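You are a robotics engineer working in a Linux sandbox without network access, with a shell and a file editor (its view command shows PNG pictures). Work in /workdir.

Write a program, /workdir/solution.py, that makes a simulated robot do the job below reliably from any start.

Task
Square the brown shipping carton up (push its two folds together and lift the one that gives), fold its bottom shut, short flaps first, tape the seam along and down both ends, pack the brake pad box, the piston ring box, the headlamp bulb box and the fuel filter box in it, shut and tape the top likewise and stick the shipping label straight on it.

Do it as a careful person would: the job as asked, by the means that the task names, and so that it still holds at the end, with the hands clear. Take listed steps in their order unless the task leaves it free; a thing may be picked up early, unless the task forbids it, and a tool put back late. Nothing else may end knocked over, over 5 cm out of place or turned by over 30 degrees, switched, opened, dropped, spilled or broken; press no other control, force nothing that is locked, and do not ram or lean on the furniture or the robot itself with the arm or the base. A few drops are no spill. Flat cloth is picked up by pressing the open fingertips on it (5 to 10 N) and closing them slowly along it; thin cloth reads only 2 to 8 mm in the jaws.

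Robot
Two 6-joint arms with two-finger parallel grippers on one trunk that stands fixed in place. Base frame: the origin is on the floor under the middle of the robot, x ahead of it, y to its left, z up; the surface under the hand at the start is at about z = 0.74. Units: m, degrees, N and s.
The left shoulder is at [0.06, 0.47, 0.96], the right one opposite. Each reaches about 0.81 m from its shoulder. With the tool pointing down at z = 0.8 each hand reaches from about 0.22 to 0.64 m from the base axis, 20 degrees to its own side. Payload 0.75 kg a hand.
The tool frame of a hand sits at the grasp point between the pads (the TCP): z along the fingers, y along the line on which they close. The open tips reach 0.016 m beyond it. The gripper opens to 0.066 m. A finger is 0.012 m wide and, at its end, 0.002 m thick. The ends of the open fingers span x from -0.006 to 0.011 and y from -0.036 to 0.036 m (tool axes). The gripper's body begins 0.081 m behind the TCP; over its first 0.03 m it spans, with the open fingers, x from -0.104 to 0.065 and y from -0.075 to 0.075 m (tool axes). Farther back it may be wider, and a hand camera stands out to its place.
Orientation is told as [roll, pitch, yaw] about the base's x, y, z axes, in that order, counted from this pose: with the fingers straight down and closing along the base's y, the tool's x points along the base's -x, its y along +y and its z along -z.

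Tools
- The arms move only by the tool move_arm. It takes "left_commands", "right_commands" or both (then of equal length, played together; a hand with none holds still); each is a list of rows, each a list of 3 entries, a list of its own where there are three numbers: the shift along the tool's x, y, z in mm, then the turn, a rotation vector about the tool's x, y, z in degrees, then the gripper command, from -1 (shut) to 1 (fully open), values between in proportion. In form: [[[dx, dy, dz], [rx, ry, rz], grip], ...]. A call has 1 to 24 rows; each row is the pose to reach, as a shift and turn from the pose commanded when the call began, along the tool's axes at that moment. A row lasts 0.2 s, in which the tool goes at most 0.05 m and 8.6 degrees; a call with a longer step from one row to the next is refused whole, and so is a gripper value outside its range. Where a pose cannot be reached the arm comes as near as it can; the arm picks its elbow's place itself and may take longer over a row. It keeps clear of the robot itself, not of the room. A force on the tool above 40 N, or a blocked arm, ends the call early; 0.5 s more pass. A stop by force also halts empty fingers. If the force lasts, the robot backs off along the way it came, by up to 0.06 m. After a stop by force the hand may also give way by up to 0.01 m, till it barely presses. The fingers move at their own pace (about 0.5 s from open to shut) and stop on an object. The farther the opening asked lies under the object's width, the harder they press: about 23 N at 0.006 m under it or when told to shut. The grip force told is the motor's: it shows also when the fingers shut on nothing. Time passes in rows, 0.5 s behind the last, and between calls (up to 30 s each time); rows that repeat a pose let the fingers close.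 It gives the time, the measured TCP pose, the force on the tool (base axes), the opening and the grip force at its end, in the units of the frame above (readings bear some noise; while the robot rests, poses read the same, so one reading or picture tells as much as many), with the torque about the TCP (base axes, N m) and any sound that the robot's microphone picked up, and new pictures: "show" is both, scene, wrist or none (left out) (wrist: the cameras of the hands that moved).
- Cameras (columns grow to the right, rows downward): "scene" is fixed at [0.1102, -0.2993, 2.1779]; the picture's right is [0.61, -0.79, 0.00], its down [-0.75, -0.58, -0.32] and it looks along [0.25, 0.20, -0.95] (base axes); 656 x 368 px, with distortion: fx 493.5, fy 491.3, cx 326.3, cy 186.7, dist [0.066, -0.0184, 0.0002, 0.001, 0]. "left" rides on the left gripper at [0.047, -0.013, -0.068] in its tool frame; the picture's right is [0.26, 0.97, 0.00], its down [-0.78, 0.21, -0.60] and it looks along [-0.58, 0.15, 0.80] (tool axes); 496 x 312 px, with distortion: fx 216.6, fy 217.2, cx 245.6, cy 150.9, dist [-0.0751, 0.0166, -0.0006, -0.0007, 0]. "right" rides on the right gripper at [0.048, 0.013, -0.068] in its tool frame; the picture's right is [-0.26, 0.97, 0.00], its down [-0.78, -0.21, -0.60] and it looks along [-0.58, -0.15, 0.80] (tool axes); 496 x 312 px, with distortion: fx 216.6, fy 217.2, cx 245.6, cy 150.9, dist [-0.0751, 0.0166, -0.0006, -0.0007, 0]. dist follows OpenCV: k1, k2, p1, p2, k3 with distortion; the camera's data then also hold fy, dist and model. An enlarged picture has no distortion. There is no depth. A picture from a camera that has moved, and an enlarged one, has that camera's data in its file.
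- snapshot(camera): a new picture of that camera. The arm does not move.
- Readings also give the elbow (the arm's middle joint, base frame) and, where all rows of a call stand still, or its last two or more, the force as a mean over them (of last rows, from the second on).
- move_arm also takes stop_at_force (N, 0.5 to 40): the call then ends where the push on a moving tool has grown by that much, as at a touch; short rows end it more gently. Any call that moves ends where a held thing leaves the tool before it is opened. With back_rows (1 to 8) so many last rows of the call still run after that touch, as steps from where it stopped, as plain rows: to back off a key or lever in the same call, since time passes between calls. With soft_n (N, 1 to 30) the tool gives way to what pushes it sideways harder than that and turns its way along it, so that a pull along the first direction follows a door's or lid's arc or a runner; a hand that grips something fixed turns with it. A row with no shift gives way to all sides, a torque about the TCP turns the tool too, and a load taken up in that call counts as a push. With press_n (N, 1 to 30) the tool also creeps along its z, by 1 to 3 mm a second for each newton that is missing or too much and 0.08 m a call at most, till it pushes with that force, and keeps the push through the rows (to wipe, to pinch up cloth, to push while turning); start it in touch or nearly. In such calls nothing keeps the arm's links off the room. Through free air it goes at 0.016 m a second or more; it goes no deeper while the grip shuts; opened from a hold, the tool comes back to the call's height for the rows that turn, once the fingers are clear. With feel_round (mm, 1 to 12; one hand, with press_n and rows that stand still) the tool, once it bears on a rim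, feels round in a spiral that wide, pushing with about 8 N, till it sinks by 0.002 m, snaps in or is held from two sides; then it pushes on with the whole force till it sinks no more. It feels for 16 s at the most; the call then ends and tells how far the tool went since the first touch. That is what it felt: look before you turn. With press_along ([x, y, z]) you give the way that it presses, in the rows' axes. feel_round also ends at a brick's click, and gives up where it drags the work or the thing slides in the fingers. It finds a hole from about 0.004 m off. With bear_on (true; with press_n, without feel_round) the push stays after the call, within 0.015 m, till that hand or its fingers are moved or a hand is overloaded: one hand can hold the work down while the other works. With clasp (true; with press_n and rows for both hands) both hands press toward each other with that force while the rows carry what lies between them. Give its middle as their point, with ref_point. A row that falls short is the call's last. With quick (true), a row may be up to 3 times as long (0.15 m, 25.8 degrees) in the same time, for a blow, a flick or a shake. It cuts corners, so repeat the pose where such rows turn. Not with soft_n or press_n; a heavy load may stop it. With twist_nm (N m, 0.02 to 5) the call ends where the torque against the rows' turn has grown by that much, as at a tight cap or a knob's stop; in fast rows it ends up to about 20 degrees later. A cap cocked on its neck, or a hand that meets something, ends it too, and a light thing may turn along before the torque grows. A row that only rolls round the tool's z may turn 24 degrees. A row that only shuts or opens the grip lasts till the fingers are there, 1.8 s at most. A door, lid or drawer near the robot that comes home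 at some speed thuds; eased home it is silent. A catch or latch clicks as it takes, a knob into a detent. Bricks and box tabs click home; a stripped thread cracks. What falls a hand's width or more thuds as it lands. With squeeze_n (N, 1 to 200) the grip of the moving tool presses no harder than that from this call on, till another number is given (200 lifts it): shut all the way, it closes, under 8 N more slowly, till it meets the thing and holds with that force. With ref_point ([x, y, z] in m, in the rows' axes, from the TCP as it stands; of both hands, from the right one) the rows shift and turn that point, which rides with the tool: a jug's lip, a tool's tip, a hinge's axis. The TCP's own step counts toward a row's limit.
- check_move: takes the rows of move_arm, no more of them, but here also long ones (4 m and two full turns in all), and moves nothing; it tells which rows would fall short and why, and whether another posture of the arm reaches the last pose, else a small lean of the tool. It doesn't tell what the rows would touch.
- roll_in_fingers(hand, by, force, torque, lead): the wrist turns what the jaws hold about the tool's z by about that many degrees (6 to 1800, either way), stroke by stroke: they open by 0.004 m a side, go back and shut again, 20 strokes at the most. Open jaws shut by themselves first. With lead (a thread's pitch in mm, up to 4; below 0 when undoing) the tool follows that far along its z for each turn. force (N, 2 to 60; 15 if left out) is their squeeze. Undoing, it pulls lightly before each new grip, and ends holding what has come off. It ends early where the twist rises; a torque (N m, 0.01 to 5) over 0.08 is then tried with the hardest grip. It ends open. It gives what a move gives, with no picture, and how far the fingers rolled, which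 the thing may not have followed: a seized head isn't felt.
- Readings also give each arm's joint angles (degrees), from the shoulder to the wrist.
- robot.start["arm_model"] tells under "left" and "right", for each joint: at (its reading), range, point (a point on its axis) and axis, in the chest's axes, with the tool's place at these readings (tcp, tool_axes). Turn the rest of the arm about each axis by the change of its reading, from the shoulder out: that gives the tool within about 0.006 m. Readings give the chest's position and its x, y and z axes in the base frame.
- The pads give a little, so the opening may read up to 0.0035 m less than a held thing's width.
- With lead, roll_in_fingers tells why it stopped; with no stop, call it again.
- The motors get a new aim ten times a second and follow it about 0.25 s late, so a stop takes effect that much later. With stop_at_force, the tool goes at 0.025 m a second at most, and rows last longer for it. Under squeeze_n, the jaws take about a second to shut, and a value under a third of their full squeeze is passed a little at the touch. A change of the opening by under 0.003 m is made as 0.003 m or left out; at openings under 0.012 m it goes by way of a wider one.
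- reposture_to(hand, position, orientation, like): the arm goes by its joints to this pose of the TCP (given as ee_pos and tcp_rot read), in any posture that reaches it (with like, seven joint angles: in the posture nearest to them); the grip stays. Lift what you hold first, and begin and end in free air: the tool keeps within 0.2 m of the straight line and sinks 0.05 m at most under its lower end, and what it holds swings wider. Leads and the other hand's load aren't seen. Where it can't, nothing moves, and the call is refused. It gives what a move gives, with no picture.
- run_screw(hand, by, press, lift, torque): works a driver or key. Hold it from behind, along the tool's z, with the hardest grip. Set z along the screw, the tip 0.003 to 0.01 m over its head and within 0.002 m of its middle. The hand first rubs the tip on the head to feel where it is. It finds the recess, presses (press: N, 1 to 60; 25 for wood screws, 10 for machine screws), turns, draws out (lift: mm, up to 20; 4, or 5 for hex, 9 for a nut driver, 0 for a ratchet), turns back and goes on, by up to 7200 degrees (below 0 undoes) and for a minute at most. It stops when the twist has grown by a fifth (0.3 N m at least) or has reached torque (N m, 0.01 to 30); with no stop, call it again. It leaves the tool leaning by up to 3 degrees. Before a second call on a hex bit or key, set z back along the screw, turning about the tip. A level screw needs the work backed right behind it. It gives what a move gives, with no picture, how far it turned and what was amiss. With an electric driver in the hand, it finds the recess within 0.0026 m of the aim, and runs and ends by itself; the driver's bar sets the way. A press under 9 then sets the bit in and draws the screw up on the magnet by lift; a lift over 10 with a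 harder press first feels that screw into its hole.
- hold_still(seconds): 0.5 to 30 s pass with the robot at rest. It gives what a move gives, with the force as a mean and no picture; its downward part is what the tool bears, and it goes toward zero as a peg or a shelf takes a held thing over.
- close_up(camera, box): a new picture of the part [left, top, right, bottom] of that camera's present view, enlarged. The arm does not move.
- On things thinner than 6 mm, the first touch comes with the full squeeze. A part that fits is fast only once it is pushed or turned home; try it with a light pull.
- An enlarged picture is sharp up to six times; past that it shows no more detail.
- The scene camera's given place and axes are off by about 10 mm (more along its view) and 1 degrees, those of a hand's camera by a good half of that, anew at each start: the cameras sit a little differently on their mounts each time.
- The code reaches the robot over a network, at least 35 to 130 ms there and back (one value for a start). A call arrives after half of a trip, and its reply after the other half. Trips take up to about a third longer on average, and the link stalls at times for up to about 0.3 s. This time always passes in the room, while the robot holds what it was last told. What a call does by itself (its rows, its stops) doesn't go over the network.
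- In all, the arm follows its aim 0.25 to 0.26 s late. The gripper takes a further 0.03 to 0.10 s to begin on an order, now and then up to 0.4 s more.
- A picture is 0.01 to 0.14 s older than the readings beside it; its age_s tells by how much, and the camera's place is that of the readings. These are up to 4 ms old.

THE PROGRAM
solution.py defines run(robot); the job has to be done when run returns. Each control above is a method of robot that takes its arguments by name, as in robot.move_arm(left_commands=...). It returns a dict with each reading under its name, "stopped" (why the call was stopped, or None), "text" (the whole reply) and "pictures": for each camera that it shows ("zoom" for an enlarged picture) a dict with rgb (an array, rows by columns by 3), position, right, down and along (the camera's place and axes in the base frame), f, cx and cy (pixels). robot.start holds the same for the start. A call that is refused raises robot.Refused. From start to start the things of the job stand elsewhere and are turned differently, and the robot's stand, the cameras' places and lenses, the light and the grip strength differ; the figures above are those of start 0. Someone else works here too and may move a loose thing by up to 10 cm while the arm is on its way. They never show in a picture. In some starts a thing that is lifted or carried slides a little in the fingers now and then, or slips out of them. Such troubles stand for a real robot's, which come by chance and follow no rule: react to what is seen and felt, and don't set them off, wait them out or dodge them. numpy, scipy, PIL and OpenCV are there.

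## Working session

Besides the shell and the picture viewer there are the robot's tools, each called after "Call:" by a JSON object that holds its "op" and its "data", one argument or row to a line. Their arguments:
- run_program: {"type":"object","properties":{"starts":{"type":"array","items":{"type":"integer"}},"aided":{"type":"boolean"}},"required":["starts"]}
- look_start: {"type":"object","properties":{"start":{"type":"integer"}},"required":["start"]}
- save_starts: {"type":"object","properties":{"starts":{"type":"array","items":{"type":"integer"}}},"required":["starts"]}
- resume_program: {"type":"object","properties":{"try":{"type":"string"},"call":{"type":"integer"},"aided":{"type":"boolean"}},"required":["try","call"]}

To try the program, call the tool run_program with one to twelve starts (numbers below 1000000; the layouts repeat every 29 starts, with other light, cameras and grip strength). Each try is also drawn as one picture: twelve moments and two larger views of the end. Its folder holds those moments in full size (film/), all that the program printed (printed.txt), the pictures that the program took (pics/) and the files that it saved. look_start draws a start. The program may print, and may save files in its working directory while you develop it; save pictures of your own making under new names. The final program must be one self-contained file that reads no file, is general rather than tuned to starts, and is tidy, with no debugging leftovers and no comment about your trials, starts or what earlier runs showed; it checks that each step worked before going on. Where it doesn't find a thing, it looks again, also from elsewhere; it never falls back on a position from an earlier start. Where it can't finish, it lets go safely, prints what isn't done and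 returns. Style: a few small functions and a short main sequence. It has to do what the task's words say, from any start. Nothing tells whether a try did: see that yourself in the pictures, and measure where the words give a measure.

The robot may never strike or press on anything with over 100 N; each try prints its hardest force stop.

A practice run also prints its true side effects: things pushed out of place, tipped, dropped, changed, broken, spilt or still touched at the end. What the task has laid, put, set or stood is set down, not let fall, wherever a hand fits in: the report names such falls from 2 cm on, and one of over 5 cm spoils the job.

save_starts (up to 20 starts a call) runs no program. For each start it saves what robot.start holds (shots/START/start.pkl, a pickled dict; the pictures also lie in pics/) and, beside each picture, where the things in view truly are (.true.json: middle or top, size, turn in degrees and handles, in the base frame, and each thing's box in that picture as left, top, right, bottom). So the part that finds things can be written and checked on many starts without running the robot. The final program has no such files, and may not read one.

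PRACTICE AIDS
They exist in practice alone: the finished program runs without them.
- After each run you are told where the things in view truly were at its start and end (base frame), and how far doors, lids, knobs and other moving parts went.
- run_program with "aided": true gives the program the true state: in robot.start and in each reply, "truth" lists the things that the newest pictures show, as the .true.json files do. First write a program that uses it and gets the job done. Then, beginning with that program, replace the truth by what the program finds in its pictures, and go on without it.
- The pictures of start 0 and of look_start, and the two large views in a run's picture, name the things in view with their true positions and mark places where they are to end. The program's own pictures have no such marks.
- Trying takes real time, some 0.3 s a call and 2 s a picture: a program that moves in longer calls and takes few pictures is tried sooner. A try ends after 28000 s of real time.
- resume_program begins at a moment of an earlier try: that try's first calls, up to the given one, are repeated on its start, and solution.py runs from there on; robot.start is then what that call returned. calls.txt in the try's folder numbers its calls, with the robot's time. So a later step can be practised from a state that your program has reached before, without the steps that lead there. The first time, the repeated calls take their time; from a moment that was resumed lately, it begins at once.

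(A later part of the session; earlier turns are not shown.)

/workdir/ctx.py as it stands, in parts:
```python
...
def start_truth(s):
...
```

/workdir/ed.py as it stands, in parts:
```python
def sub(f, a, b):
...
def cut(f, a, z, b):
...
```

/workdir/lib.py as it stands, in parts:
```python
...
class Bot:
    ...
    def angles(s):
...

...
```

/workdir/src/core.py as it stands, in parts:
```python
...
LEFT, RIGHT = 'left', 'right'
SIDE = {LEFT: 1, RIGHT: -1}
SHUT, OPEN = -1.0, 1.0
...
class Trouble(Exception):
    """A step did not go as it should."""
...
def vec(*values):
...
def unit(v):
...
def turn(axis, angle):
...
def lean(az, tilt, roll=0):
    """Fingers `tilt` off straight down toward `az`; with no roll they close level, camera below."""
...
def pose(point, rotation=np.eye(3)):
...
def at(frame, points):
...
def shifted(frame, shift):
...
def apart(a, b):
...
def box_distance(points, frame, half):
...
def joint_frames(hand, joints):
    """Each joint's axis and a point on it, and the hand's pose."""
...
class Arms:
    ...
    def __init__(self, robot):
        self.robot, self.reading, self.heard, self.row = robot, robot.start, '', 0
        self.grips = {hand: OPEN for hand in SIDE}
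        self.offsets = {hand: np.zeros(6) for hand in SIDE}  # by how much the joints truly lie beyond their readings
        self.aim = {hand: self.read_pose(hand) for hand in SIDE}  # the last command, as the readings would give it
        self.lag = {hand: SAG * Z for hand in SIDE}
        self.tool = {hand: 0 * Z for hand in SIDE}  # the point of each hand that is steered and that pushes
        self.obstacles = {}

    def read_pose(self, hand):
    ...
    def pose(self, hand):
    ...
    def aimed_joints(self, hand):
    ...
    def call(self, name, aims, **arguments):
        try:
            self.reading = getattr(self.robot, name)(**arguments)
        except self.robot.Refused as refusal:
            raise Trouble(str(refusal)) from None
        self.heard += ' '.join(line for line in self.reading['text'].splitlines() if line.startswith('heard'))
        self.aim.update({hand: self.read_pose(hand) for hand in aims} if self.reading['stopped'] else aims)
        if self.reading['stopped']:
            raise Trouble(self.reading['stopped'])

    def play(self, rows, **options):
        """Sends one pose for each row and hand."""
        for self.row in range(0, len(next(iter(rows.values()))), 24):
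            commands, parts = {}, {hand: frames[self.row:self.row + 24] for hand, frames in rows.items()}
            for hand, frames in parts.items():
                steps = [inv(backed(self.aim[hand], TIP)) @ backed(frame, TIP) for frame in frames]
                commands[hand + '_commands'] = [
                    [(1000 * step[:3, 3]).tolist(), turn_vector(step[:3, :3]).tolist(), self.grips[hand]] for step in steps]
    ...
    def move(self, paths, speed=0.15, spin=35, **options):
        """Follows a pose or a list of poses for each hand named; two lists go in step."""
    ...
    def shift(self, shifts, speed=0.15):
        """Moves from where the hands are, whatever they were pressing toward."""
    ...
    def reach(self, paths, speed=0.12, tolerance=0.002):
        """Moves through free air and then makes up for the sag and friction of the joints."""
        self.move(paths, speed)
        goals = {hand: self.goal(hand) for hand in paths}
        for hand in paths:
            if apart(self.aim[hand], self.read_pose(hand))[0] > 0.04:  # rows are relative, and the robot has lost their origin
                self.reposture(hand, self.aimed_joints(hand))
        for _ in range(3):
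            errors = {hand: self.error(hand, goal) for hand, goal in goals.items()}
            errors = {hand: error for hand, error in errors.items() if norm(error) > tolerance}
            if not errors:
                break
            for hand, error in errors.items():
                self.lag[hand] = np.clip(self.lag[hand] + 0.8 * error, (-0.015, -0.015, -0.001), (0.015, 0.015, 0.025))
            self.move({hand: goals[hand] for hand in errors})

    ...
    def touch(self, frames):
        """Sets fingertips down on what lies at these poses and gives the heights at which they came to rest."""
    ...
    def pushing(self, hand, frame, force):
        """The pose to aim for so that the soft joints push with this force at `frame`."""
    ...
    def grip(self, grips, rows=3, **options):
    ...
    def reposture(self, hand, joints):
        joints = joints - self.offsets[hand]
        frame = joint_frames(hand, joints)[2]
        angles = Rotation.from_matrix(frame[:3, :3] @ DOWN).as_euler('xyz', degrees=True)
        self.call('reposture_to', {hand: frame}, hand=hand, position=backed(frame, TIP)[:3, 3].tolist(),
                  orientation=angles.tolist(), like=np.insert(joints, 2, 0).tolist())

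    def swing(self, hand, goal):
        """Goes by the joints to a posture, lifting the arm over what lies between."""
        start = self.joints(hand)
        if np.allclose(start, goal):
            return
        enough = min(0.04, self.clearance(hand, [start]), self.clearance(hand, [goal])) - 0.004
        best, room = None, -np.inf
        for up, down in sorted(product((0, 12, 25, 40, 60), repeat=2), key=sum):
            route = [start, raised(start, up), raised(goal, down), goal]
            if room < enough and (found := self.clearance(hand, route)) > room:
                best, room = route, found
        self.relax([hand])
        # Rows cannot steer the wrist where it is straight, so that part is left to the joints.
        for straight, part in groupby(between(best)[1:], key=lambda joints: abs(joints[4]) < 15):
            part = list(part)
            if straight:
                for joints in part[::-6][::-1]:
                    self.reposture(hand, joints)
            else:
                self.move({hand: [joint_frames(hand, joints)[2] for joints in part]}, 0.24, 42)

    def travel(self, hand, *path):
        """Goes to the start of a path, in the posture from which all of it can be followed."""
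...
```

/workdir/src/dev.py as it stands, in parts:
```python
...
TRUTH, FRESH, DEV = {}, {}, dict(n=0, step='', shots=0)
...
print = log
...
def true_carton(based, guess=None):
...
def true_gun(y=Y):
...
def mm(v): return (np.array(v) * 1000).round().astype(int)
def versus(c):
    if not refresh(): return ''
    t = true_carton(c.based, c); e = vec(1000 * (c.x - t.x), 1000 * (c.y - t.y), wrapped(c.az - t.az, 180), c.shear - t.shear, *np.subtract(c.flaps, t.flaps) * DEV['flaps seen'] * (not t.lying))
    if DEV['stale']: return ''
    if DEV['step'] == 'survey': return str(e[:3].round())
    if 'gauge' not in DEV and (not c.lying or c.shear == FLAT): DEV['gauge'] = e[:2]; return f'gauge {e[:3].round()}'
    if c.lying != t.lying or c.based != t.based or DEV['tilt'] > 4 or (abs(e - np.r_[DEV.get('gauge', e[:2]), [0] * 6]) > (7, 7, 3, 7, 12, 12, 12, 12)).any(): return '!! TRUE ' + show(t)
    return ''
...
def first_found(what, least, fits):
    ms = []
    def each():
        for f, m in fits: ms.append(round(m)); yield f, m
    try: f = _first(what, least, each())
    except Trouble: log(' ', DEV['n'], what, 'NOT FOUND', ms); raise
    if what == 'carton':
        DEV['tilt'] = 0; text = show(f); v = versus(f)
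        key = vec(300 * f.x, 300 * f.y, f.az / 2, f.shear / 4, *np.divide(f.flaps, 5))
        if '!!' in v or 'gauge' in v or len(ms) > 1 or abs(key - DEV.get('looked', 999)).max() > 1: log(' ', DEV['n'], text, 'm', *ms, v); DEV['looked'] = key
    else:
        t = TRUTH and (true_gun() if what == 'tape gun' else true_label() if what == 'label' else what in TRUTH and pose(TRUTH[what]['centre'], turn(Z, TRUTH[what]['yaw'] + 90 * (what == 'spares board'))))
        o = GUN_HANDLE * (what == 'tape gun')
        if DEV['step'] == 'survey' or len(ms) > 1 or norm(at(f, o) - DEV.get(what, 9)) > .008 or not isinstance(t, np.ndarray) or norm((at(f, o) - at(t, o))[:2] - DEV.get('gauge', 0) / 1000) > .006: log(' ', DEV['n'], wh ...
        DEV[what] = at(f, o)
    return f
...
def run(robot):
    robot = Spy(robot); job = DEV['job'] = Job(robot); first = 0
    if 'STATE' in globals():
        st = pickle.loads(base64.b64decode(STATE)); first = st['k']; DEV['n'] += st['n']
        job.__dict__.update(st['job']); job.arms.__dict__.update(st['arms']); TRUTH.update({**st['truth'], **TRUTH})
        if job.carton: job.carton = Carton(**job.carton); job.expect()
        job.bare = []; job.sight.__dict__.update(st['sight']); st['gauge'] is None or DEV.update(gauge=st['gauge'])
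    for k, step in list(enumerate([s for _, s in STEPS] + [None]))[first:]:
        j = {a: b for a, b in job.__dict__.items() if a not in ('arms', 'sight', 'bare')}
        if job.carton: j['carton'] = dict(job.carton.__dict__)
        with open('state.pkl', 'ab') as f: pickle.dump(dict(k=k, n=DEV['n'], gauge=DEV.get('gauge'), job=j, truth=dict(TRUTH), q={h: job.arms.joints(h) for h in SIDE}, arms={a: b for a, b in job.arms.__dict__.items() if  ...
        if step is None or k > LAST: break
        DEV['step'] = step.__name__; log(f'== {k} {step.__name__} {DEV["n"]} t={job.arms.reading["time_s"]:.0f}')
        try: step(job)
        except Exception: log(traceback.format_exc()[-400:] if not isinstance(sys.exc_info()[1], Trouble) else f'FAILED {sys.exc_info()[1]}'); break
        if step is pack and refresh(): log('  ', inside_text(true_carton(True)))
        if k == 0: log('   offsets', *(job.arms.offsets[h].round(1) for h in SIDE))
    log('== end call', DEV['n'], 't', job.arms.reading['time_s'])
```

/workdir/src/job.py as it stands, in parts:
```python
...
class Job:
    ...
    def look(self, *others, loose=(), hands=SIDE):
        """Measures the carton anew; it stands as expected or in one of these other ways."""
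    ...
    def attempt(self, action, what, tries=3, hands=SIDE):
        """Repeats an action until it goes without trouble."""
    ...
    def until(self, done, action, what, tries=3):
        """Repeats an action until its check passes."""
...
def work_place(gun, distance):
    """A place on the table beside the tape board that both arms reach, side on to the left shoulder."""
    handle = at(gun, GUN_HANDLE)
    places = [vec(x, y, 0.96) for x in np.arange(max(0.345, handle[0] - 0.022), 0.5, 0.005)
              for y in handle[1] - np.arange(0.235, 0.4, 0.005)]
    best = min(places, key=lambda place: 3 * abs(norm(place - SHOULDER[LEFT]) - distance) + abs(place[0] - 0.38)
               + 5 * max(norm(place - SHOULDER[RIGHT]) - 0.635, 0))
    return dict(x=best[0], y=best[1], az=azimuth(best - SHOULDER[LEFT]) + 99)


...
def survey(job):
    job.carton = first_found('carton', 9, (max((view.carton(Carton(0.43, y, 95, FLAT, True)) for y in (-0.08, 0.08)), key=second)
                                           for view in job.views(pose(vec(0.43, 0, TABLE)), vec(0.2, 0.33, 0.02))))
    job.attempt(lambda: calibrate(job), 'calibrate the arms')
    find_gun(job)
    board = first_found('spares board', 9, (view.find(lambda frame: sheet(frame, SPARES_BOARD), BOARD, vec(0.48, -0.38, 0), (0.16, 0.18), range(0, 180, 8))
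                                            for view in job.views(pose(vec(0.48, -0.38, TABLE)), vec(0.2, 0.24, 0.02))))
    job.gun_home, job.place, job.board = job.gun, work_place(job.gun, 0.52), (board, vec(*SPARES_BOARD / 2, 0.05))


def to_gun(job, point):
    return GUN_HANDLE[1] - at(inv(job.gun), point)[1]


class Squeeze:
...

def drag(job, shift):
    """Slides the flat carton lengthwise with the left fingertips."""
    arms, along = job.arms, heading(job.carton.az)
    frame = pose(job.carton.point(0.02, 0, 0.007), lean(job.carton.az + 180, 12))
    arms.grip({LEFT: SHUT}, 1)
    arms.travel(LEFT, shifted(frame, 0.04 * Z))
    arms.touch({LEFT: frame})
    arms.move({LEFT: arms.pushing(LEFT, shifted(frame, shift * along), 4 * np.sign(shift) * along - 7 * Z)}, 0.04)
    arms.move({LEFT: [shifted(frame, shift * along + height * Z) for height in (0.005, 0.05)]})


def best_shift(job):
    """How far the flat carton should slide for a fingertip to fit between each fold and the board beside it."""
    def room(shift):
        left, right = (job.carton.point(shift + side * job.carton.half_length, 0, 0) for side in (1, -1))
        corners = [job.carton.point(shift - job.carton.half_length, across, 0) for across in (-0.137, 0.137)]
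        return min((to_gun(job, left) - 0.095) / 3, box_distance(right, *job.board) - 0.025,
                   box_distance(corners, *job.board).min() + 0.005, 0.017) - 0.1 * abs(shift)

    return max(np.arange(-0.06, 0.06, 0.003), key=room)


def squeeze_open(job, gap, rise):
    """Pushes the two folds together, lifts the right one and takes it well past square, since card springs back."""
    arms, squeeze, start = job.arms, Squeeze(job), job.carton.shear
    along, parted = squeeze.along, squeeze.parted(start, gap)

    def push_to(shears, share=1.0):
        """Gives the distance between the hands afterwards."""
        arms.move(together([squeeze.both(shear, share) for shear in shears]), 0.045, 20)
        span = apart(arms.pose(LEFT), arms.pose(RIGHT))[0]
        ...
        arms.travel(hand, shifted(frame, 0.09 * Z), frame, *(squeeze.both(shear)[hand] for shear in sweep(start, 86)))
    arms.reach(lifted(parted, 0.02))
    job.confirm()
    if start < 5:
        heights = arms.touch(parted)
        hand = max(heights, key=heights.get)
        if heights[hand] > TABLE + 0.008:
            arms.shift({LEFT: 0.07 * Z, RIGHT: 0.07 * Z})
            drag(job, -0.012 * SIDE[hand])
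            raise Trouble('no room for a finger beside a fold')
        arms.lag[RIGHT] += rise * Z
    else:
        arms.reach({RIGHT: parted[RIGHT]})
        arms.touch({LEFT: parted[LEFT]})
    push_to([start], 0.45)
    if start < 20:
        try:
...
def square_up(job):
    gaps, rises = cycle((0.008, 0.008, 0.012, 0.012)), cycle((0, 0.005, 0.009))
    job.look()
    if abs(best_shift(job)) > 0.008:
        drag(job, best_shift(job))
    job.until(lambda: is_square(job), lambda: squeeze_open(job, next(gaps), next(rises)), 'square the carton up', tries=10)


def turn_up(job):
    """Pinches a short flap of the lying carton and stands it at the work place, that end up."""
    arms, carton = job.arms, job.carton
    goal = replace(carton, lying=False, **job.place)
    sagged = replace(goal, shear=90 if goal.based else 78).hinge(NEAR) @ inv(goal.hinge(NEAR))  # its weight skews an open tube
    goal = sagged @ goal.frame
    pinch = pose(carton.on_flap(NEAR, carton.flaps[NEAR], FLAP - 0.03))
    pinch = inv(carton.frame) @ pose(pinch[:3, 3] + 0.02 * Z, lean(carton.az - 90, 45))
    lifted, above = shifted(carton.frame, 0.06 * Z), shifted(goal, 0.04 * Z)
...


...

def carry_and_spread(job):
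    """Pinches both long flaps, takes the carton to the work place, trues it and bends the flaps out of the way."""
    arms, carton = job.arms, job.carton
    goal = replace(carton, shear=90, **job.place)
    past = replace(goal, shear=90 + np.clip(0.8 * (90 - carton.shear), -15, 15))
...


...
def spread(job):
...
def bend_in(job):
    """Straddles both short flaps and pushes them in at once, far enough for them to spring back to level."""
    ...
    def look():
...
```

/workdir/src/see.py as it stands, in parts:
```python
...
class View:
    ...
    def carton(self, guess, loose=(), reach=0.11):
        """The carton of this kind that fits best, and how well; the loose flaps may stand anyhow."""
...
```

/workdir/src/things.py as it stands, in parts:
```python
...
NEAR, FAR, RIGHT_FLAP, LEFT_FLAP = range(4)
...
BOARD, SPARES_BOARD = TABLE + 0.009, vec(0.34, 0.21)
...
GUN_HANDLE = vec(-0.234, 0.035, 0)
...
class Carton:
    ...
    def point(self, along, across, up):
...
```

```bash
cd /workdir && export OMP_NUM_THREADS=1 && ls shots | tr '\n' ' ' && cat > t13.py <<'EOF'
exec(open('ctx.py').read())
for s in range(29):
    start_truth(s); c = true_carton(False); g = true_gun(); h = at(g, GUN_HANDLE)
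    t = TRUTH.get('spares board'); tb = TRUTH.get('tape board')
    B = pose(t['centre'], turn(Z, t['yaw'] + 90)), vec(*SPARES_BOARD / 2, .05)
    def rooms(c):
        left, right = (c.point(side * c.half_length, 0, 0) for side in (1, -1))
        corners = [c.point(-c.half_length, a, 0) for a in np.linspace(-.137, .137, 15)]
        cl = [c.point(c.half_length, a, 0) for a in (-.137, .137)]
        return vec(GUN_HANDLE[1] - at(inv(g), left)[1] - .08, box_distance(right, *B), box_distance(corners, *B).min(), min(GUN_HANDLE[1] - at(inv(g), p)[1] - .08 for p in cl))
    out = []
    for dx in (0, -.03, -.06, -.09):
        best = max((replace(c, x=c.x + dx, y=c.y + dy) for dy in np.arange(-.08, .08, .002)), key=lambda c: min(rooms(c)[0], rooms(c)[1], rooms(c)[2] + .025, .04) - .01 * abs(c.y))
        out.append(str(mm(rooms(best)[:3])))
    print(s, f'({c.x:.3f},{c.y:.3f}) az {c.az:.0f} handle {mm(h)[:2]} tb {tb and mm(tb["centre"][:2] - h[:2])} {tb and tb["size"][:2]} board az {t["yaw"]+90:.0f}', mm(rooms(c)), *out)
EOF
python3 t13.py
```

```text
0 1 10 11 12 13 14 15 16 17 18 19 2 20 21 22 23 24 25 26 27 28 3 4 5 6 7 8 9 0 (0.470,0.040) az 90 handle [400 358] tb None None board az -7 [29 93 77 29] [69 54 37] [69 50 34] [69 46 34] [69 43 35]
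1 (0.396,0.019) az 81 handle [345 344] tb None None board az -90 [40 39 11 16] [38 40 13] [37 62 13] [36 88 13] [ 38 116  11]
2 (0.439,-0.088) az 85 handle [333 303] tb None None board az 176 [97  0 -2 91] [41 56 54] [40 56 54] [42 54 52] [41 54 52]
3 (0.405,-0.097) az 84 handle [343 255] tb None None board az -13 [61 50 48 51] [41 69 68] [42 67 65] [41 80 64] [42 99 61]
4 (0.420,-0.010) az 90 handle [350 308] tb None None board az 190 [29 54 30 29] [41 42 18] [41 47 23] [41 52 28] [41 57 34]
5 (0.473,-0.016) az 95 handle [352 293] tb None None board az 93 [26  7  3 22] [16 17 13] [17 17 13] [17 17 13] [18 16 13]
6 (0.485,-0.059) az 97 handle [394 259] tb None None board az 102 [30 38 30 11] [34 34 26] [36 38 28] [41 40 29] [41 47 35]
7 (0.423,-0.095) az 81 handle [380 248] tb None None board az -3 [58  9 -6 34] [34 33 17] [31 33 18] [31 32 16] [34 36 11]
8 (0.474,-0.005) az 89 handle [430 357] tb None None board az 188 [73 52 31 72] [67 58 37] [67 62 41] [67 67 46] [68 71 50]
9 (0.452,-0.021) az 102 handle [363 308] tb None None board az 208 [43 85 49  7] [41 86 51] [ 40 102  65] [ 42 116  79] [ 41 132  95]
10 (0.417,-0.058) az 94 handle [344 249] tb None None board az 269 [17 16  4  3] [17 16  4] [16 17  5] [16 17  8] [17 16 10]Traceback (most recent call last):
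  File "/workdir/t13.py", line 5, in <module>
    B = pose(t['centre'], turn(Z, t['yaw'] + 90)), vec(*SPARES_BOARD / 2, .05)
             ~^^^^^^^^^^
TypeError: 'NoneType' object is not subscriptable
```

```bash
cd /workdir && export OMP_NUM_THREADS=1 && python3 - <<'EOF'
import re
s=open('t13.py').read()
s=s.replace("for s in range(29):","for s in range(11,29):").replace("    B = pose","    if not t: print(s, 'no board', list(TRUTH)[:0]); continue\n    B = pose").replace(""" tb {tb and mm(tb["centre"][:2] - h[:2])} {tb and tb["size"][:2]}""","")
open('t13.py','w').write(s)
EOF
python3 t13.py; grep -h "spares" runs/136_start*/log.txt
```

```text
11 no board []
12 (0.447,0.020) az 99 handle [344 344] board az 171 [35 73 31 10] [49 59 17] [46 58 16] [49 51 15] [52 45 16]
13 (0.403,-0.102) az 90 handle [344 209] board az 90 [22 23 23 22] [22 23 23] [22 23 23] [22 23 23] [28 28 17]
14 (0.424,-0.077) az 103 handle [362 249] board az 19 [43 37 29 17] [39 41 33] [42 47 36] [40 56 43] [41 64 51]
15 (0.350,-0.149) az 93 handle [323 195] board az -87 [56 23 23 53] [40 39 39] [40 39 38] [40 39 38] [40 43 37]
16 (0.387,0.045) az 101 handle [370 384] board az 103 [52  0 -5 35] [26 25 21] [28 28 23] [30 31 26] [32 34 28]
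17 (0.464,0.067) az 86 handle [384 360] board az 60 [ 4 55 37 -6] [32 38  9] [34 63  9] [30 91  7] [ 32 116   6]
18 (0.417,-0.084) az 80 handle [342 244] board az 152 [39 15 15 19] [27 26 25] [36 40 11] [35 68 10] [32 96  6]
19 (0.420,-0.060) az 90 handle [350 258] board az 192 [ 29 107  79  29] [41 95 67] [ 41 102  73] [ 41 108  79] [ 41 119  86]
20 (0.470,-0.010) az 90 handle [400 308] board az 0 [30 21 21 28] [26 25 25] [26 25 25] [25 25 25] [25 25 25]
21 (0.498,-0.123) az 95 handle [380 260] board az -5 [92 69 44 74] [ 42 119  94] [ 41 118  94] [ 41 116  94] [ 40 115  99]
22 (0.397,0.105) az 85 handle [361 411] board az 90 [17 19 10  6] [19 17  8] [17 19  9] [18 19  7] [18 19  7]
23 (0.401,0.074) az 111 handle [339 392] board az 1 [42 40 -6 -5] [30 52  6] [30 53  6] [32 51  5] [33 50  8]
24 (0.420,-0.060) az 90 handle [350 258] board az 178 [ 29 115 115  29] [ 41 103 103] [ 41 107 103] [ 41 119 103] [ 41 137 103]
25 no board []
26 no board []
27 no board []
28 no board []
  63 spares board [ 436 -502] 90 m 29 err [-4  2 -1] 0
  63 spares board [ 434 -273] 180 m 22 err [-2 -6 -1] -1
  57 spares board [ 550 -301] 145 m 34 err [-3 -9 -1] -1
  67 spares board [ 420 -403] 93 m 24 err [ 2  3 -1] 0
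  69 spares board [ 540 -360] 8 m 30 err [ 5  4 -1] 0
```

```bash
cd /workdir && cp -r src src_c12 && cat ed.py && python3 - <<'EOF'
from ed import *
cut(J, 'def drag(job, shift):', 'def squeeze_open(', '''def drag(job, shift):
    """Slides the flat carton with the left fingertips."""
    arms, frame = job.arms, pose(job.carton.point(0, 0, 0.007) + 0.02 * unit(shift), lean(job.carton.az + 180, 12))
    arms.grip({LEFT: SHUT}, 1)
    arms.travel(LEFT, shifted(frame, 0.04 * Z))
    arms.touch({LEFT: frame})
    arms.move({LEFT: arms.pushing(LEFT, shifted(frame, shift), 4 * unit(shift) - 7 * Z)}, 0.04)
    arms.move({LEFT: [shifted(frame, shift + height * Z) for height in (0.005, 0.05)]})


def best_shift(job):
    """How the flat carton should slide to be in easy reach, with room for a fingertip between each fold and the board beside it."""
    def merit(shift):
        left = to_gun(job, job.carton.point(job.carton.half_length, 0, 0) + shift)
        right = box_distance([job.carton.point(-job.carton.half_length, across, 0) + shift for across in np.linspace(-0.14, 0.14, 9)], *job.board)
        return (min(left - 0.098, right[4] - 0.015, right.min() + 0.005, 0.014) + 0.15 * min(left, 0.146)
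                - 0.06 * norm(shift) - 0.15 * max(abs(job.carton.x + shift[0] - 0.41), 0.025))

    return max(np.array(list(product(np.arange(-0.08, 0.06, 0.01), np.arange(-0.06, 0.06, 0.002), [0]))), key=merit)


''')
sub(J, "drag(job, -0.012 * SIDE[hand])", "drag(job, -0.01 * SIDE[hand] * along)")
sub(J, """    if abs(best_shift(job)) > 0.008:
        drag(job, best_shift(job))
""", """    if norm(shift := best_shift(job)) > 0.006:
        job.attempt(lambda: drag(job, shift), 'slide the carton')
""")
sub(C, "        self.obstacles = {}\n", "        self.obstacles, self.adrift = {}, set()\n")
sub(C, """        self.aim.update({hand: self.read_pose(hand) for hand in aims} if self.reading['stopped'] else aims)
        if self.reading['stopped']:
            raise Trouble(self.reading['stopped'])
""", """        self.aim.update({hand: self.read_pose(hand) for hand in aims} if self.reading['stopped'] else aims)
        if self.reading['stopped']:
            self.adrift.update(aims)
            raise Trouble(self.reading['stopped'])

    def anchor(self, hands):
        \"\"\"Rows are relative, so after a stop or a pose out of reach their origin is set anew.\"\"\"
        for hand in hands:
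            if hand in self.adrift or apart(self.aim[hand], self.read_pose(hand))[0] > 0.04:
                self.reposture(hand, self.aimed_joints(hand))
""")
sub(C, """        for hand in paths:
            if apart(self.aim[hand], self.read_pose(hand))[0] > 0.04:  # rows are relative, and the robot has lost their origin
                self.reposture(hand, self.aimed_joints(hand))
""", "        self.anchor(paths)\n")
sub(C, """                  orientation=angles.tolist(), like=np.insert(joints, 2, 0).tolist())
""", """                  orientation=angles.tolist(), like=np.insert(joints, 2, 0).tolist())
        self.adrift.discard(hand)
""")
sub(C, """                self.move({hand: [joint_frames(hand, joints)[2] for joints in part]}, 0.24, 42)
""", """                self.move({hand: [joint_frames(hand, joints)[2] for joints in part]}, 0.24, 42)
        self.anchor([hand])
""")
EOF
sed -i 's/for s in range(11,29):/for s in range(29):/' t13.py && python3 - <<'EOF'
s=open('/workdir/t13.py').read()
s=s[:s.index("    out = []")]+'''    class J: carton, gun, board = c, g, B
    sh = best_shift(J); d = replace(c, x=c.x + sh[0], y=c.y + sh[1])
    print(s, f'({c.x:.3f},{c.y:.3f})', mm(rooms(c)), mm(sh)[:2], mm(rooms(d)))
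'''
open('/workdir/t13.py','w').write(s)
EOF
OMP_NUM_THREADS=1 python3 t13.py; ./b.py -r 136:13 4 -l 4 -v fold_short_flaps -s; cat runs/136_start13/log.txt | cut -c1-220
```

```text
def sub(f, a, b):
    s = open(f).read(); assert s.count(a) == 1, (f, s.count(a), a[:60]); open(f, 'w').write(s.replace(a, b))
def cut(f, a, z, b):
    s = open(f).read(); i = s.index(a); j = s.index(z, i) if z else len(s); open(f, 'w').write(s[:i] + b + s[j:])
C, J, S, T, D = ('/workdir/src/' + n + '.py' for n in ('core', 'job', 'see', 'things', 'dev'))
0 (0.470,0.040) [29 93 77 29] [-40 -38] [67 51 36 67]
1 (0.396,0.019) [40 39 11 16] [0 0] [40 39 11 16]
2 (0.439,-0.088) [97  0 -2 91] [-10  30] [67 29 28 62]
3 (0.405,-0.097) [61 50 48 51] [ 0 -6] [67 44 42 57]
4 (0.420,-0.010) [29 54 30 29] [-10 -22] [51 34 10 51]
5 (0.473,-0.016) [26  7  3 22] [-40   6] [18 15 11 14]
6 (0.485,-0.059) [30 38 30 11] [-50 -18] [49 30 19 30]
7 (0.423,-0.095) [58  9 -6 34] [10 20] [38 29 14 14]
8 (0.474,-0.005) [73 52 31 72] [-40   0] [73 58 37 73]
9 (0.452,-0.021) [43 85 49  7] [-20 -22] [66 74 37 30]
10 (0.417,-0.058) [17 16  4  3] [ 0 -2] [19 14  2  5]
11 no board []
12 (0.447,0.020) [35 73 31 10] [-10 -18] [53 53 11 28]
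13 (0.403,-0.102) [22 23 23 22] [ 0 -2] [24 21 21 24]
14 (0.424,-0.077) [43 37 29 17] [ 0 -8] [51 29 22 25]
15 (0.350,-0.149) [56 23 23 53] [40  8] [51 29 29 48]
16 (0.387,0.045) [52  0 -5 35] [ 0 24] [28 23 19 11]
17 (0.464,0.067) [ 4 55 37 -6] [-40 -30] [34 72  4 24]
18 (0.417,-0.084) [39 15 15 19] [-20   0] [40 30 11 20]
19 (0.420,-0.060) [ 29 107  79  29] [  0 -38] [67 70 41 67]
20 (0.470,-0.010) [30 21 21 28] [-40   2] [27 23 23 26]
21 (0.498,-0.123) [92 69 44 74] [-60   0] [93 64 43 76]
22 (0.397,0.105) [17 19 10  6] [ 0 -2] [19 17  8  8]
23 (0.401,0.074) [42 40 -6 -5] [ 0 12] [ 30  52   6 -17]
24 (0.420,-0.060) [ 29 115 115  29] [  0 -38] [67 77 77 67]
25 no board []
26 no board []
27 no board []
28 no board []
resume 136_start13 call 140
== 0 survey 0 t=0
  3 (0.413,-0.090) az 89 sh 2 lying fl [0 0 0 0] m 15 !! TRUE (0.403,-0.102) az 90 sh 2 lying fl [0 0 0 0] 
  5 (0.413,-0.092) az 88 sh 2 lying fl [0 0 0 0] m 17 !! TRUE (0.403,-0.102) az 90 sh 2 lying fl [0 0 0 0] 
  33 (0.413,-0.092) az 88 sh 2 lying fl [0 0 0 0] m 16 !! TRUE (0.403,-0.102) az 90 sh 2 lying fl [0 0 0 0] 
  58 (0.413,-0.092) az 88 sh 2 lying fl [0 0 0 0] m 16 !! TRUE (0.403,-0.102) az 90 sh 2 lying fl [0 0 0 0] 
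  61 tape gun [341 208] 1 m 24 err [-3 -1  0] 1
  63 spares board [ 436 -502] 90 m 29 err [-4  2 -1] 0
   offsets [ 0.3 -0.6  0.5 -1.3  1.4 -1.1] [ 0.3  0.  -0.  -0.4  1.  -0.1]
== 1 square_up 63 t=154
  65 (0.399,-0.102) az 90 sh 2 lying fl [0 0 0 0] m 32 stale 
  67 (0.399,-0.102) az 90 sh 2 lying fl [0 0 0 0] m 31 stale 
  90 (0.408,-0.112) az 88 sh 89 lying fl [ 0  1 -5  0] m 41  
   wrist (0.406,-0.113) az 88 sh 89 lying fl [ 0  1 -1  1] !! TRUE (0.412,-0.112) az 88 sh 90 lying fl [0 0 0 0]
== 2 stand_up 95 t=235
  98 (0.408,-0.112) az 88 sh 89 lying fl [ 0  1 -4  1] m 45  
  116 (0.344,-0.023) az 44 sh 76 fl [ 0 -2 -2 -1] m 34  
== 3 spread 116 t=271
  118 (0.345,-0.023) az 44 sh 76 fl [ 0 -2 -2 -1] m 36  
  140 (0.347,-0.029) az 39 sh 92 fl [  0  -1 -23 -24] m 48  
== 4 fold_short_flaps 140 t=324
  142 (0.347,-0.029) az 38 sh 92 fl [  0  -1 -24 -24] m 50  
   NOTE 156 stopped in row 2 (left hand): the held thing left the tool; the commanded pose is now the measured one
Trouble in trying to fold the short flaps: stopped in row 2 (left hand): the held thing left the tool; the commanded pose is now the measured one
  162 (0.352,-0.117) az 37 sh 79 fl [ 21  -6 -23 -23] m 44  
   NOTE 181 stopped in row 2 (right hand): the force on the tool passed its limit at 40 N (the readings are from after the stop); the commanded pose is now the measured one
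   NOTE 182 stopped in row 13 (right hand): the force on the tool passed its limit at 40 N (the readings are from after the stop); the commanded pose is now the measured one
Trouble in trying to fold the short flaps: stopped in row 13 (right hand): the force on the tool passed its limit at 40 N (the readings are from after the stop); the commanded pose is now the measured one
  188 (0.298,-0.162) az 38 sh 70 fl [ 27  -6 -23 -25] m 43  
   NOTE 204 stopped in row 2 (right hand): the force on the tool passed its limit at 42 N (the readings are from after the stop); the commanded pose is now the measured one
   NOTE 206 stopped in row 2 (right hand): the force on the tool passed its limit at 48 N (the readings are from after the stop); the commanded pose is now the measured one
   NOTE 207 stopped in row 16 (right hand): the force on the tool passed its limit at 40 N (the readings are from after the stop); the commanded pose is now the measured one
Trouble in trying to fold the short flaps: stopped in row 16 (right hand): the force on the tool passed its limit at 40 N (the readings are from after the stop); the commanded pose is now the measured one
  213 (0.316,-0.167) az 31 sh 85 fl [ 49  48 -24 -25] m 40  
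y", line 1230, in fold_short_flaps
    job.until(lambda: min(job.look(loose=(NEAR, FAR)).flaps[:2]) > 85, lambda: bend_in(job), 'fold the short flaps')
    ~~~~~~~~~^^^^^^^^^^^^^^^^^^^^^^^^^^^^^^^^^^^^^^^^^^^^^^^^^^^^^^^^^^^^^^^^^^^^^^^^^^^^^^^^^^^^^^^^^^^^^^^^^^^^^^^
  File "solution.py", line 932, in until
    raise Trouble(f'could not {what}')
<run_path>.Trouble: could not fold the short flaps

== end call 213 t 457.5
```

```bash
cd /workdir && python3 - <<'EOF'
from ed import *
cut(J, "        left = to_gun(job, job.carton.point(job.carton.half_length, 0, 0) + shift)", "    return max(np.array(list(product(np.arange(-0.08", '''        left, right = (job.carton.point(0, 0, 0) + shift + folds * (side, side, 0) for side in (1, -1))
        left, right = to_gun(job, left) - 0.08, box_distance(right, *job.board)
        room = min(left[4] - 0.018, right[4] - 0.015, left.min() + 0.005, right.min() + 0.005, 0.014)
        return room + 0.15 * min(left[4], 0.066) - 0.06 * norm(shift) - 0.15 * max(abs(job.carton.x + shift[0] - 0.41), 0.025)

    folds = np.array([(job.carton.half_length, across, 0) for across in np.linspace(-0.14, 0.14, 9)]) @ turn(Z, -job.carton.az)
''')
sub(J, "def to_gun(job, point):\n    return GUN_HANDLE[1] - at(inv(job.gun), point)[1]", "def to_gun(job, points):\n    return GUN_HANDLE[1] - at(inv(job.gun), points)[..., 1]")
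EOF
OMP_NUM_THREADS=1 python3 t13.py | grep -v "no board" | awk '{printf "%s | ", $0} NR%2==0 {print ""}'; ./b.py -r 136:13 4 -l 4 -v fold_short_flaps -s
```

```text
0 (0.470,0.040) [29 93 77 29] [-40 -38] [67 51 36 67] | 1 (0.396,0.019) [40 39 11 16] [0 0] [40 39 11 16] | 
2 (0.439,-0.088) [97  0 -2 91] [-10  30] [67 29 28 62] | 3 (0.405,-0.097) [61 50 48 51] [ 0 -6] [67 44 42 57] | 
4 (0.420,-0.010) [29 54 30 29] [-10 -22] [51 34 10 51] | 5 (0.473,-0.016) [26  7  3 22] [-40   6] [18 15 11 14] | 
6 (0.485,-0.059) [30 38 30 11] [-50 -18] [49 30 19 30] | 7 (0.423,-0.095) [58  9 -6 34] [10 20] [38 29 14 14] | 
8 (0.474,-0.005) [73 52 31 72] [-40   0] [73 58 37 73] | 9 (0.452,-0.021) [43 85 49  7] [-20 -22] [66 74 37 30] | 
10 (0.417,-0.058) [17 16  4  3] [ 0 -2] [19 14  2  5] | 12 (0.447,0.020) [35 73 31 10] [-10 -18] [53 53 11 28] | 
13 (0.403,-0.102) [22 23 23 22] [ 0 -2] [24 21 21 24] | 14 (0.424,-0.077) [43 37 29 17] [ 0 -8] [51 29 22 25] | 
15 (0.350,-0.149) [56 23 23 53] [40  8] [51 29 29 48] | 16 (0.387,0.045) [52  0 -5 35] [ 0 24] [28 23 19 11] | 
17 (0.464,0.067) [ 4 55 37 -6] [-40 -30] [34 72  4 24] | 18 (0.417,-0.084) [39 15 15 19] [-20   0] [40 30 11 20] | 
19 (0.420,-0.060) [ 29 107  79  29] [  0 -38] [67 70 41 67] | 20 (0.470,-0.010) [30 21 21 28] [-40   2] [27 23 23 26] | 
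21 (0.498,-0.123) [92 69 44 74] [-60   0] [93 64 43 76] | 22 (0.397,0.105) [17 19 10  6] [ 0 -2] [19 17  8  8] | 
23 (0.401,0.074) [42 40 -6 -5] [0 0] [42 40 -6 -5] | 24 (0.420,-0.060) [ 29 115 115  29] [  0 -38] [67 77 77 67] | 
resume 136_start13 call 140
```

Call:
{"op": "resume_program", "data": {
  "try": "136_start13",
  "call": 140,
  "aided": true
}}

```text
start 13: the program ran to its end; ended at 387 s after 51 calls; force stops 0; side effects: none; picture: runs/138_start13/film.png
truly, at the start (base frame, m): brake pad box middle [0.389, -0.589, 0.764], turned 86.0 degrees; brown shipping carton inside top [0.358, -0.017, 0.828], turned -90.0 degrees; piston ring box middle [0.489, -0.589, 0.76], turned 93.0 degrees; headlamp bulb box middle [0.39, -0.439, 0.769], turned 91.0 degrees; fuel filter box middle [0.49, -0.439, 0.768], turned 88.0 degrees; shipping label middle [0.499, 0.373, 0.824], turned -90.0 degrees; brown shipping carton left bottom flap middle [0.313, 0.018, 0.749], turned to 0.0 degrees (shut 90.0, open 0.0); brown shipping carton left wall middle [0.403, 0.018, 0.749], turned to 2.0 degrees (shut 90.0, open 0.0); brown shipping carton front bottom flap middle [0.309, -0.017, 0.742], turned to 0.0 degrees (shut 90.0, open 0.0); brown shipping carton left top flap middle [0.493, 0.018, 0.749], turned to 0.0 degrees (shut 90.0, open 0.0); brown shipping carton front top flap middle [0.497, -0.017, 0.742], turned to 0.0 degrees (shut 90.0, open 0.0); brown shipping carton back bottom flap middle [0.309, -0.187, 0.752], turned to 0.0 degrees (shut 90.0, open 0.0); brown shipping carton back wall middle [0.403, -0.187, 0.752], turned to 178.0 degrees (shut 90.0, open 0.0); spares board middle [0.44, -0.504, 0.75], turned 0.0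 degrees; red tape gun middle [0.438, 0.226, 0.778], turned 0.0 degrees; brown shipping carton right wall middle [0.403, -0.222, 0.745], turned to 2.0 degrees (shut 90.0, open 0.0)
truly, at the end (base frame, m): brown shipping carton middle [0.293, 0.042, 0.876], turned -142.0 degrees; brake pad box middle [0.389, -0.589, 0.764], turned 86.0 degrees; brown shipping carton inside top [0.346, -0.027, 0.921], turned -142.0 degrees; piston ring box middle [0.489, -0.589, 0.76], turned 93.0 degrees; headlamp bulb box middle [0.39, -0.439, 0.769], turned 91.0 degrees; fuel filter box middle [0.49, -0.439, 0.768], turned 88.0 degrees; shipping label middle [0.499, 0.373, 0.824], turned -90.0 degrees; brown shipping carton back bottom flap middle [0.407, -0.111, 0.967], turned to -21.7 degrees (shut 90.0, open 0.0); brown shipping carton back wall middle [0.397, -0.098, 0.876], turned to 91.1 degrees (shut 90.0, open 0.0); brown shipping carton right bottom flap middle [0.283, -0.077, 0.924], turned to 89.4 degrees (shut 90.0, open 0.0); carton leaflet middle [0.718, -0.155, 0.873], turned -96.0 degrees; brown shipping carton left bottom flap middle [0.407, 0.02, 0.923], turned to 90.0 degrees (shut 90.0, open 0.0); brown shipping carton back top flap middle [0.397, -0.097, 0.783], turned to 0.8 degrees (shut 90.0, open 0.0); brown shipping carton right wall middle [0.249, -0.103, 0.876], turned to 88.9 degrees (shut 90.0, open 0.0); brown shipping carton left wall middle [0.442, 0.046, 0.876], turned to 88.9 degrees (shut 90.0, open 0.0); spares board middle [0.44, -0.504, 0.75], turned 0.0 degrees
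truly, parts that move: brown shipping carton left bottom flap turns from 90 (shut) to 0 (open) degrees: 0 at the start, 0 to 150.8 on the way, 90 at the end; brown shipping carton left wall turns from 90 (shut) to 0 (open) degrees: 2 at the start, 2 to 135 on the way, 88.9 at the end; brown shipping carton front bottom flap turns from 90 (shut) to 0 (open) degrees: 0 at the start, -46.2 to 0.1 on the way, -24.1 at the end; brown shipping carton left top flap turns from 90 (shut) to 0 (open) degrees: 0 at the start, 0 to 0 on the way, -0 at the end; brown shipping carton front top flap turns from 90 (shut) to 0 (open) degrees: 0 at the start, -0.4 to 0.9 on the way, -0.1 at the end; brown shipping carton back bottom flap turns from 90 (shut) to 0 (open) degrees: 0 at the start, -41.8 to 0 on the way, -21.7 at the end; brown shipping carton back wall turns from 90 (shut) to 0 (open) degrees: 178 at the start, 45 to 178 on the way, 91.1 at the end; brown shipping carton right wall turns from 90 (shut) to 0 (open) degrees: 2 at the start, 2 to 135 on the way, 88.9 at the end
```

```bash
cd /workdir && cut -c1-200 runs/138_start13/log.txt | head -60
```

```text
== 4 fold_short_flaps 144 t=330
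  146 (0.347,-0.029) az 38 sh 92 fl [  0  -2 -24 -24] m 50 
  148  L [ 24 185 260] F[ 1 -3  1] g42 R [ -32 -241  154] F[-1  1 -1] g43 (0.349,-0.028) az 38 sh 92 fl [ -1   0 -22 -24]  
  155 reached L [119  10 159] F[ 0  5 -4] g42 R [-123    9  161] F[ 1 -1  1] g43   
  159 reached L [120  10 118] F[-1  5  0] g42 R [-123    7  115] F[0 0 3] g43   
  161  L [102   9 118] F[-2 12 -4] g42 R [-108    6  113] F[-5 -3 -2] g43   
  163  L [ 94   7 115] F[ 4 -7  4] g43 R [-96   7 114] F[-8 -3 -1] g43 (0.350,-0.024) az 37 sh 92 fl [  9   7 -22 -24]  
  165  L [ 83   6 114] F[4 5 0] g43 R [-81   8 109] F[-10  -4   0] g43 (0.351,-0.023) az 37 sh 92 fl [ 24  16 -22 -24]  
  167  L [ 58   4 101] F[5 3 2] g44 R [-65   8 103] F[-5  0  3] g44 (0.351,-0.022) az 36 sh 93 fl [ 41  44 -22 -24]  
  169  L [43  5 90] F[ 5 -1  5] g41 R [-52   9  90] F[-2  2  4] g41 (0.350,-0.023) az 37 sh 92 fl [ 59  64 -22 -24]  
  171  L [26  8 69] F[1 5 2] g32 R [-46   6  72] F[0 1 5] g32 (0.350,-0.026) az 38 sh 90 fl [ 75  83 -22 -24]  
  173  L [24 10 51] F[-1  4  2] g24 R [-48   4  52] F[2 1 6] g23 (0.351,-0.026) az 38 sh 90 fl [ 91  95 -22 -24]  
  175  L [28 10 32] F[-2 -3  4] g24 R [-53   2  32] F[3 1 4] g23 (0.350,-0.026) az 38 sh 90 fl [110 108 -22 -24]  
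  177  L [49  9 15] F[-1 -1  4] g24 R [-65   2  11] F[-3 -2  2] g23 (0.351,-0.026) az 38 sh 90 fl [132 126 -22 -24]  
  179  L [63  8 -2] F[-1 -4  3] g24 R [-75   1  -1] F[-2 -4  1] g23 (0.350,-0.025) az 38 sh 90 fl [145 144 -22 -24]  
  181  L [70  8 -4] F[-6  3  5] g23 R [-80   2  -3] F[10  2  5] g22 (0.349,-0.026) az 37 sh 90 fl [149 150 -22 -24]  
  183    
  185  (0.349,-0.026) az 37 sh 90 fl [149 151 -22 -24]  
  187  L [ 51   6 161] F[ 1 -8  0] g24 R [-46   4 159] F[ 2  0 -3] g24 (0.345,-0.028) az 38 sh 89 fl [ 89  90 -22 -24]  
  191 (0.343,-0.027) az 38 sh 89 fl [ 89  94 -24 -23] m 50 
== end call 191 t 382.6
```

```bash
cd /workdir && python3 - <<'EOF'
from ed import *
sub(J, """    job.until(lambda: min(job.look(loose=(NEAR, FAR)).flaps[:2]) > 85, lambda: bend_in(job), 'fold the short flaps')
""", """    job.until(lambda: min(job.look(loose=(NEAR, FAR)).flaps[:2]) > 85, lambda: bend_in(job), 'fold the short flaps', tries=4)
""")
sub(J, """    arms, carton = job.arms, job.carton
    start = min(carton.flaps[:2])
""", """    spread(job)
    arms, carton = job.arms, job.carton
    start = min(carton.flaps[:2])
""")
sub(D, "    if DEV['step'] == 'survey': return str(e[:3].round())", "    if DEV['step'] == 'survey': return '' if 'looked' in DEV else str(e[:3].round())")
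sub(D, "abs(key - DEV.get('looked', 999)).max() > 1:", "abs(key - DEV.get('looked', 999)).max() > 1.5:")
sub(D, "j = {a: b for a, b in job.__dict__.items() if a not in ('arms', 'sight', 'bare')}", "j = {a: b for a, b in job.__dict__.items() if a not in ('arms', 'sight', 'bare')}")
EOF
cat lg.sh; ./b.py -s
```

```text
#!/bin/bash
# lg.sh [run] : logs of a run, shortened
r=${1:-$(ls runs | tail -1 | cut -c1-3)}
for d in runs/${r}_*; do echo "# $d"; sed -e 's/ tilt 0.0//; s/ fl \[0 0 0 0\]//; s/; the commanded pose is now the measured one//; s/  */ /g; s/\[ /[/g' $d/log.txt | cut -c1-${W:-170} | grep -v '^ *[~^]*$' | head -${N:-70}; done
```

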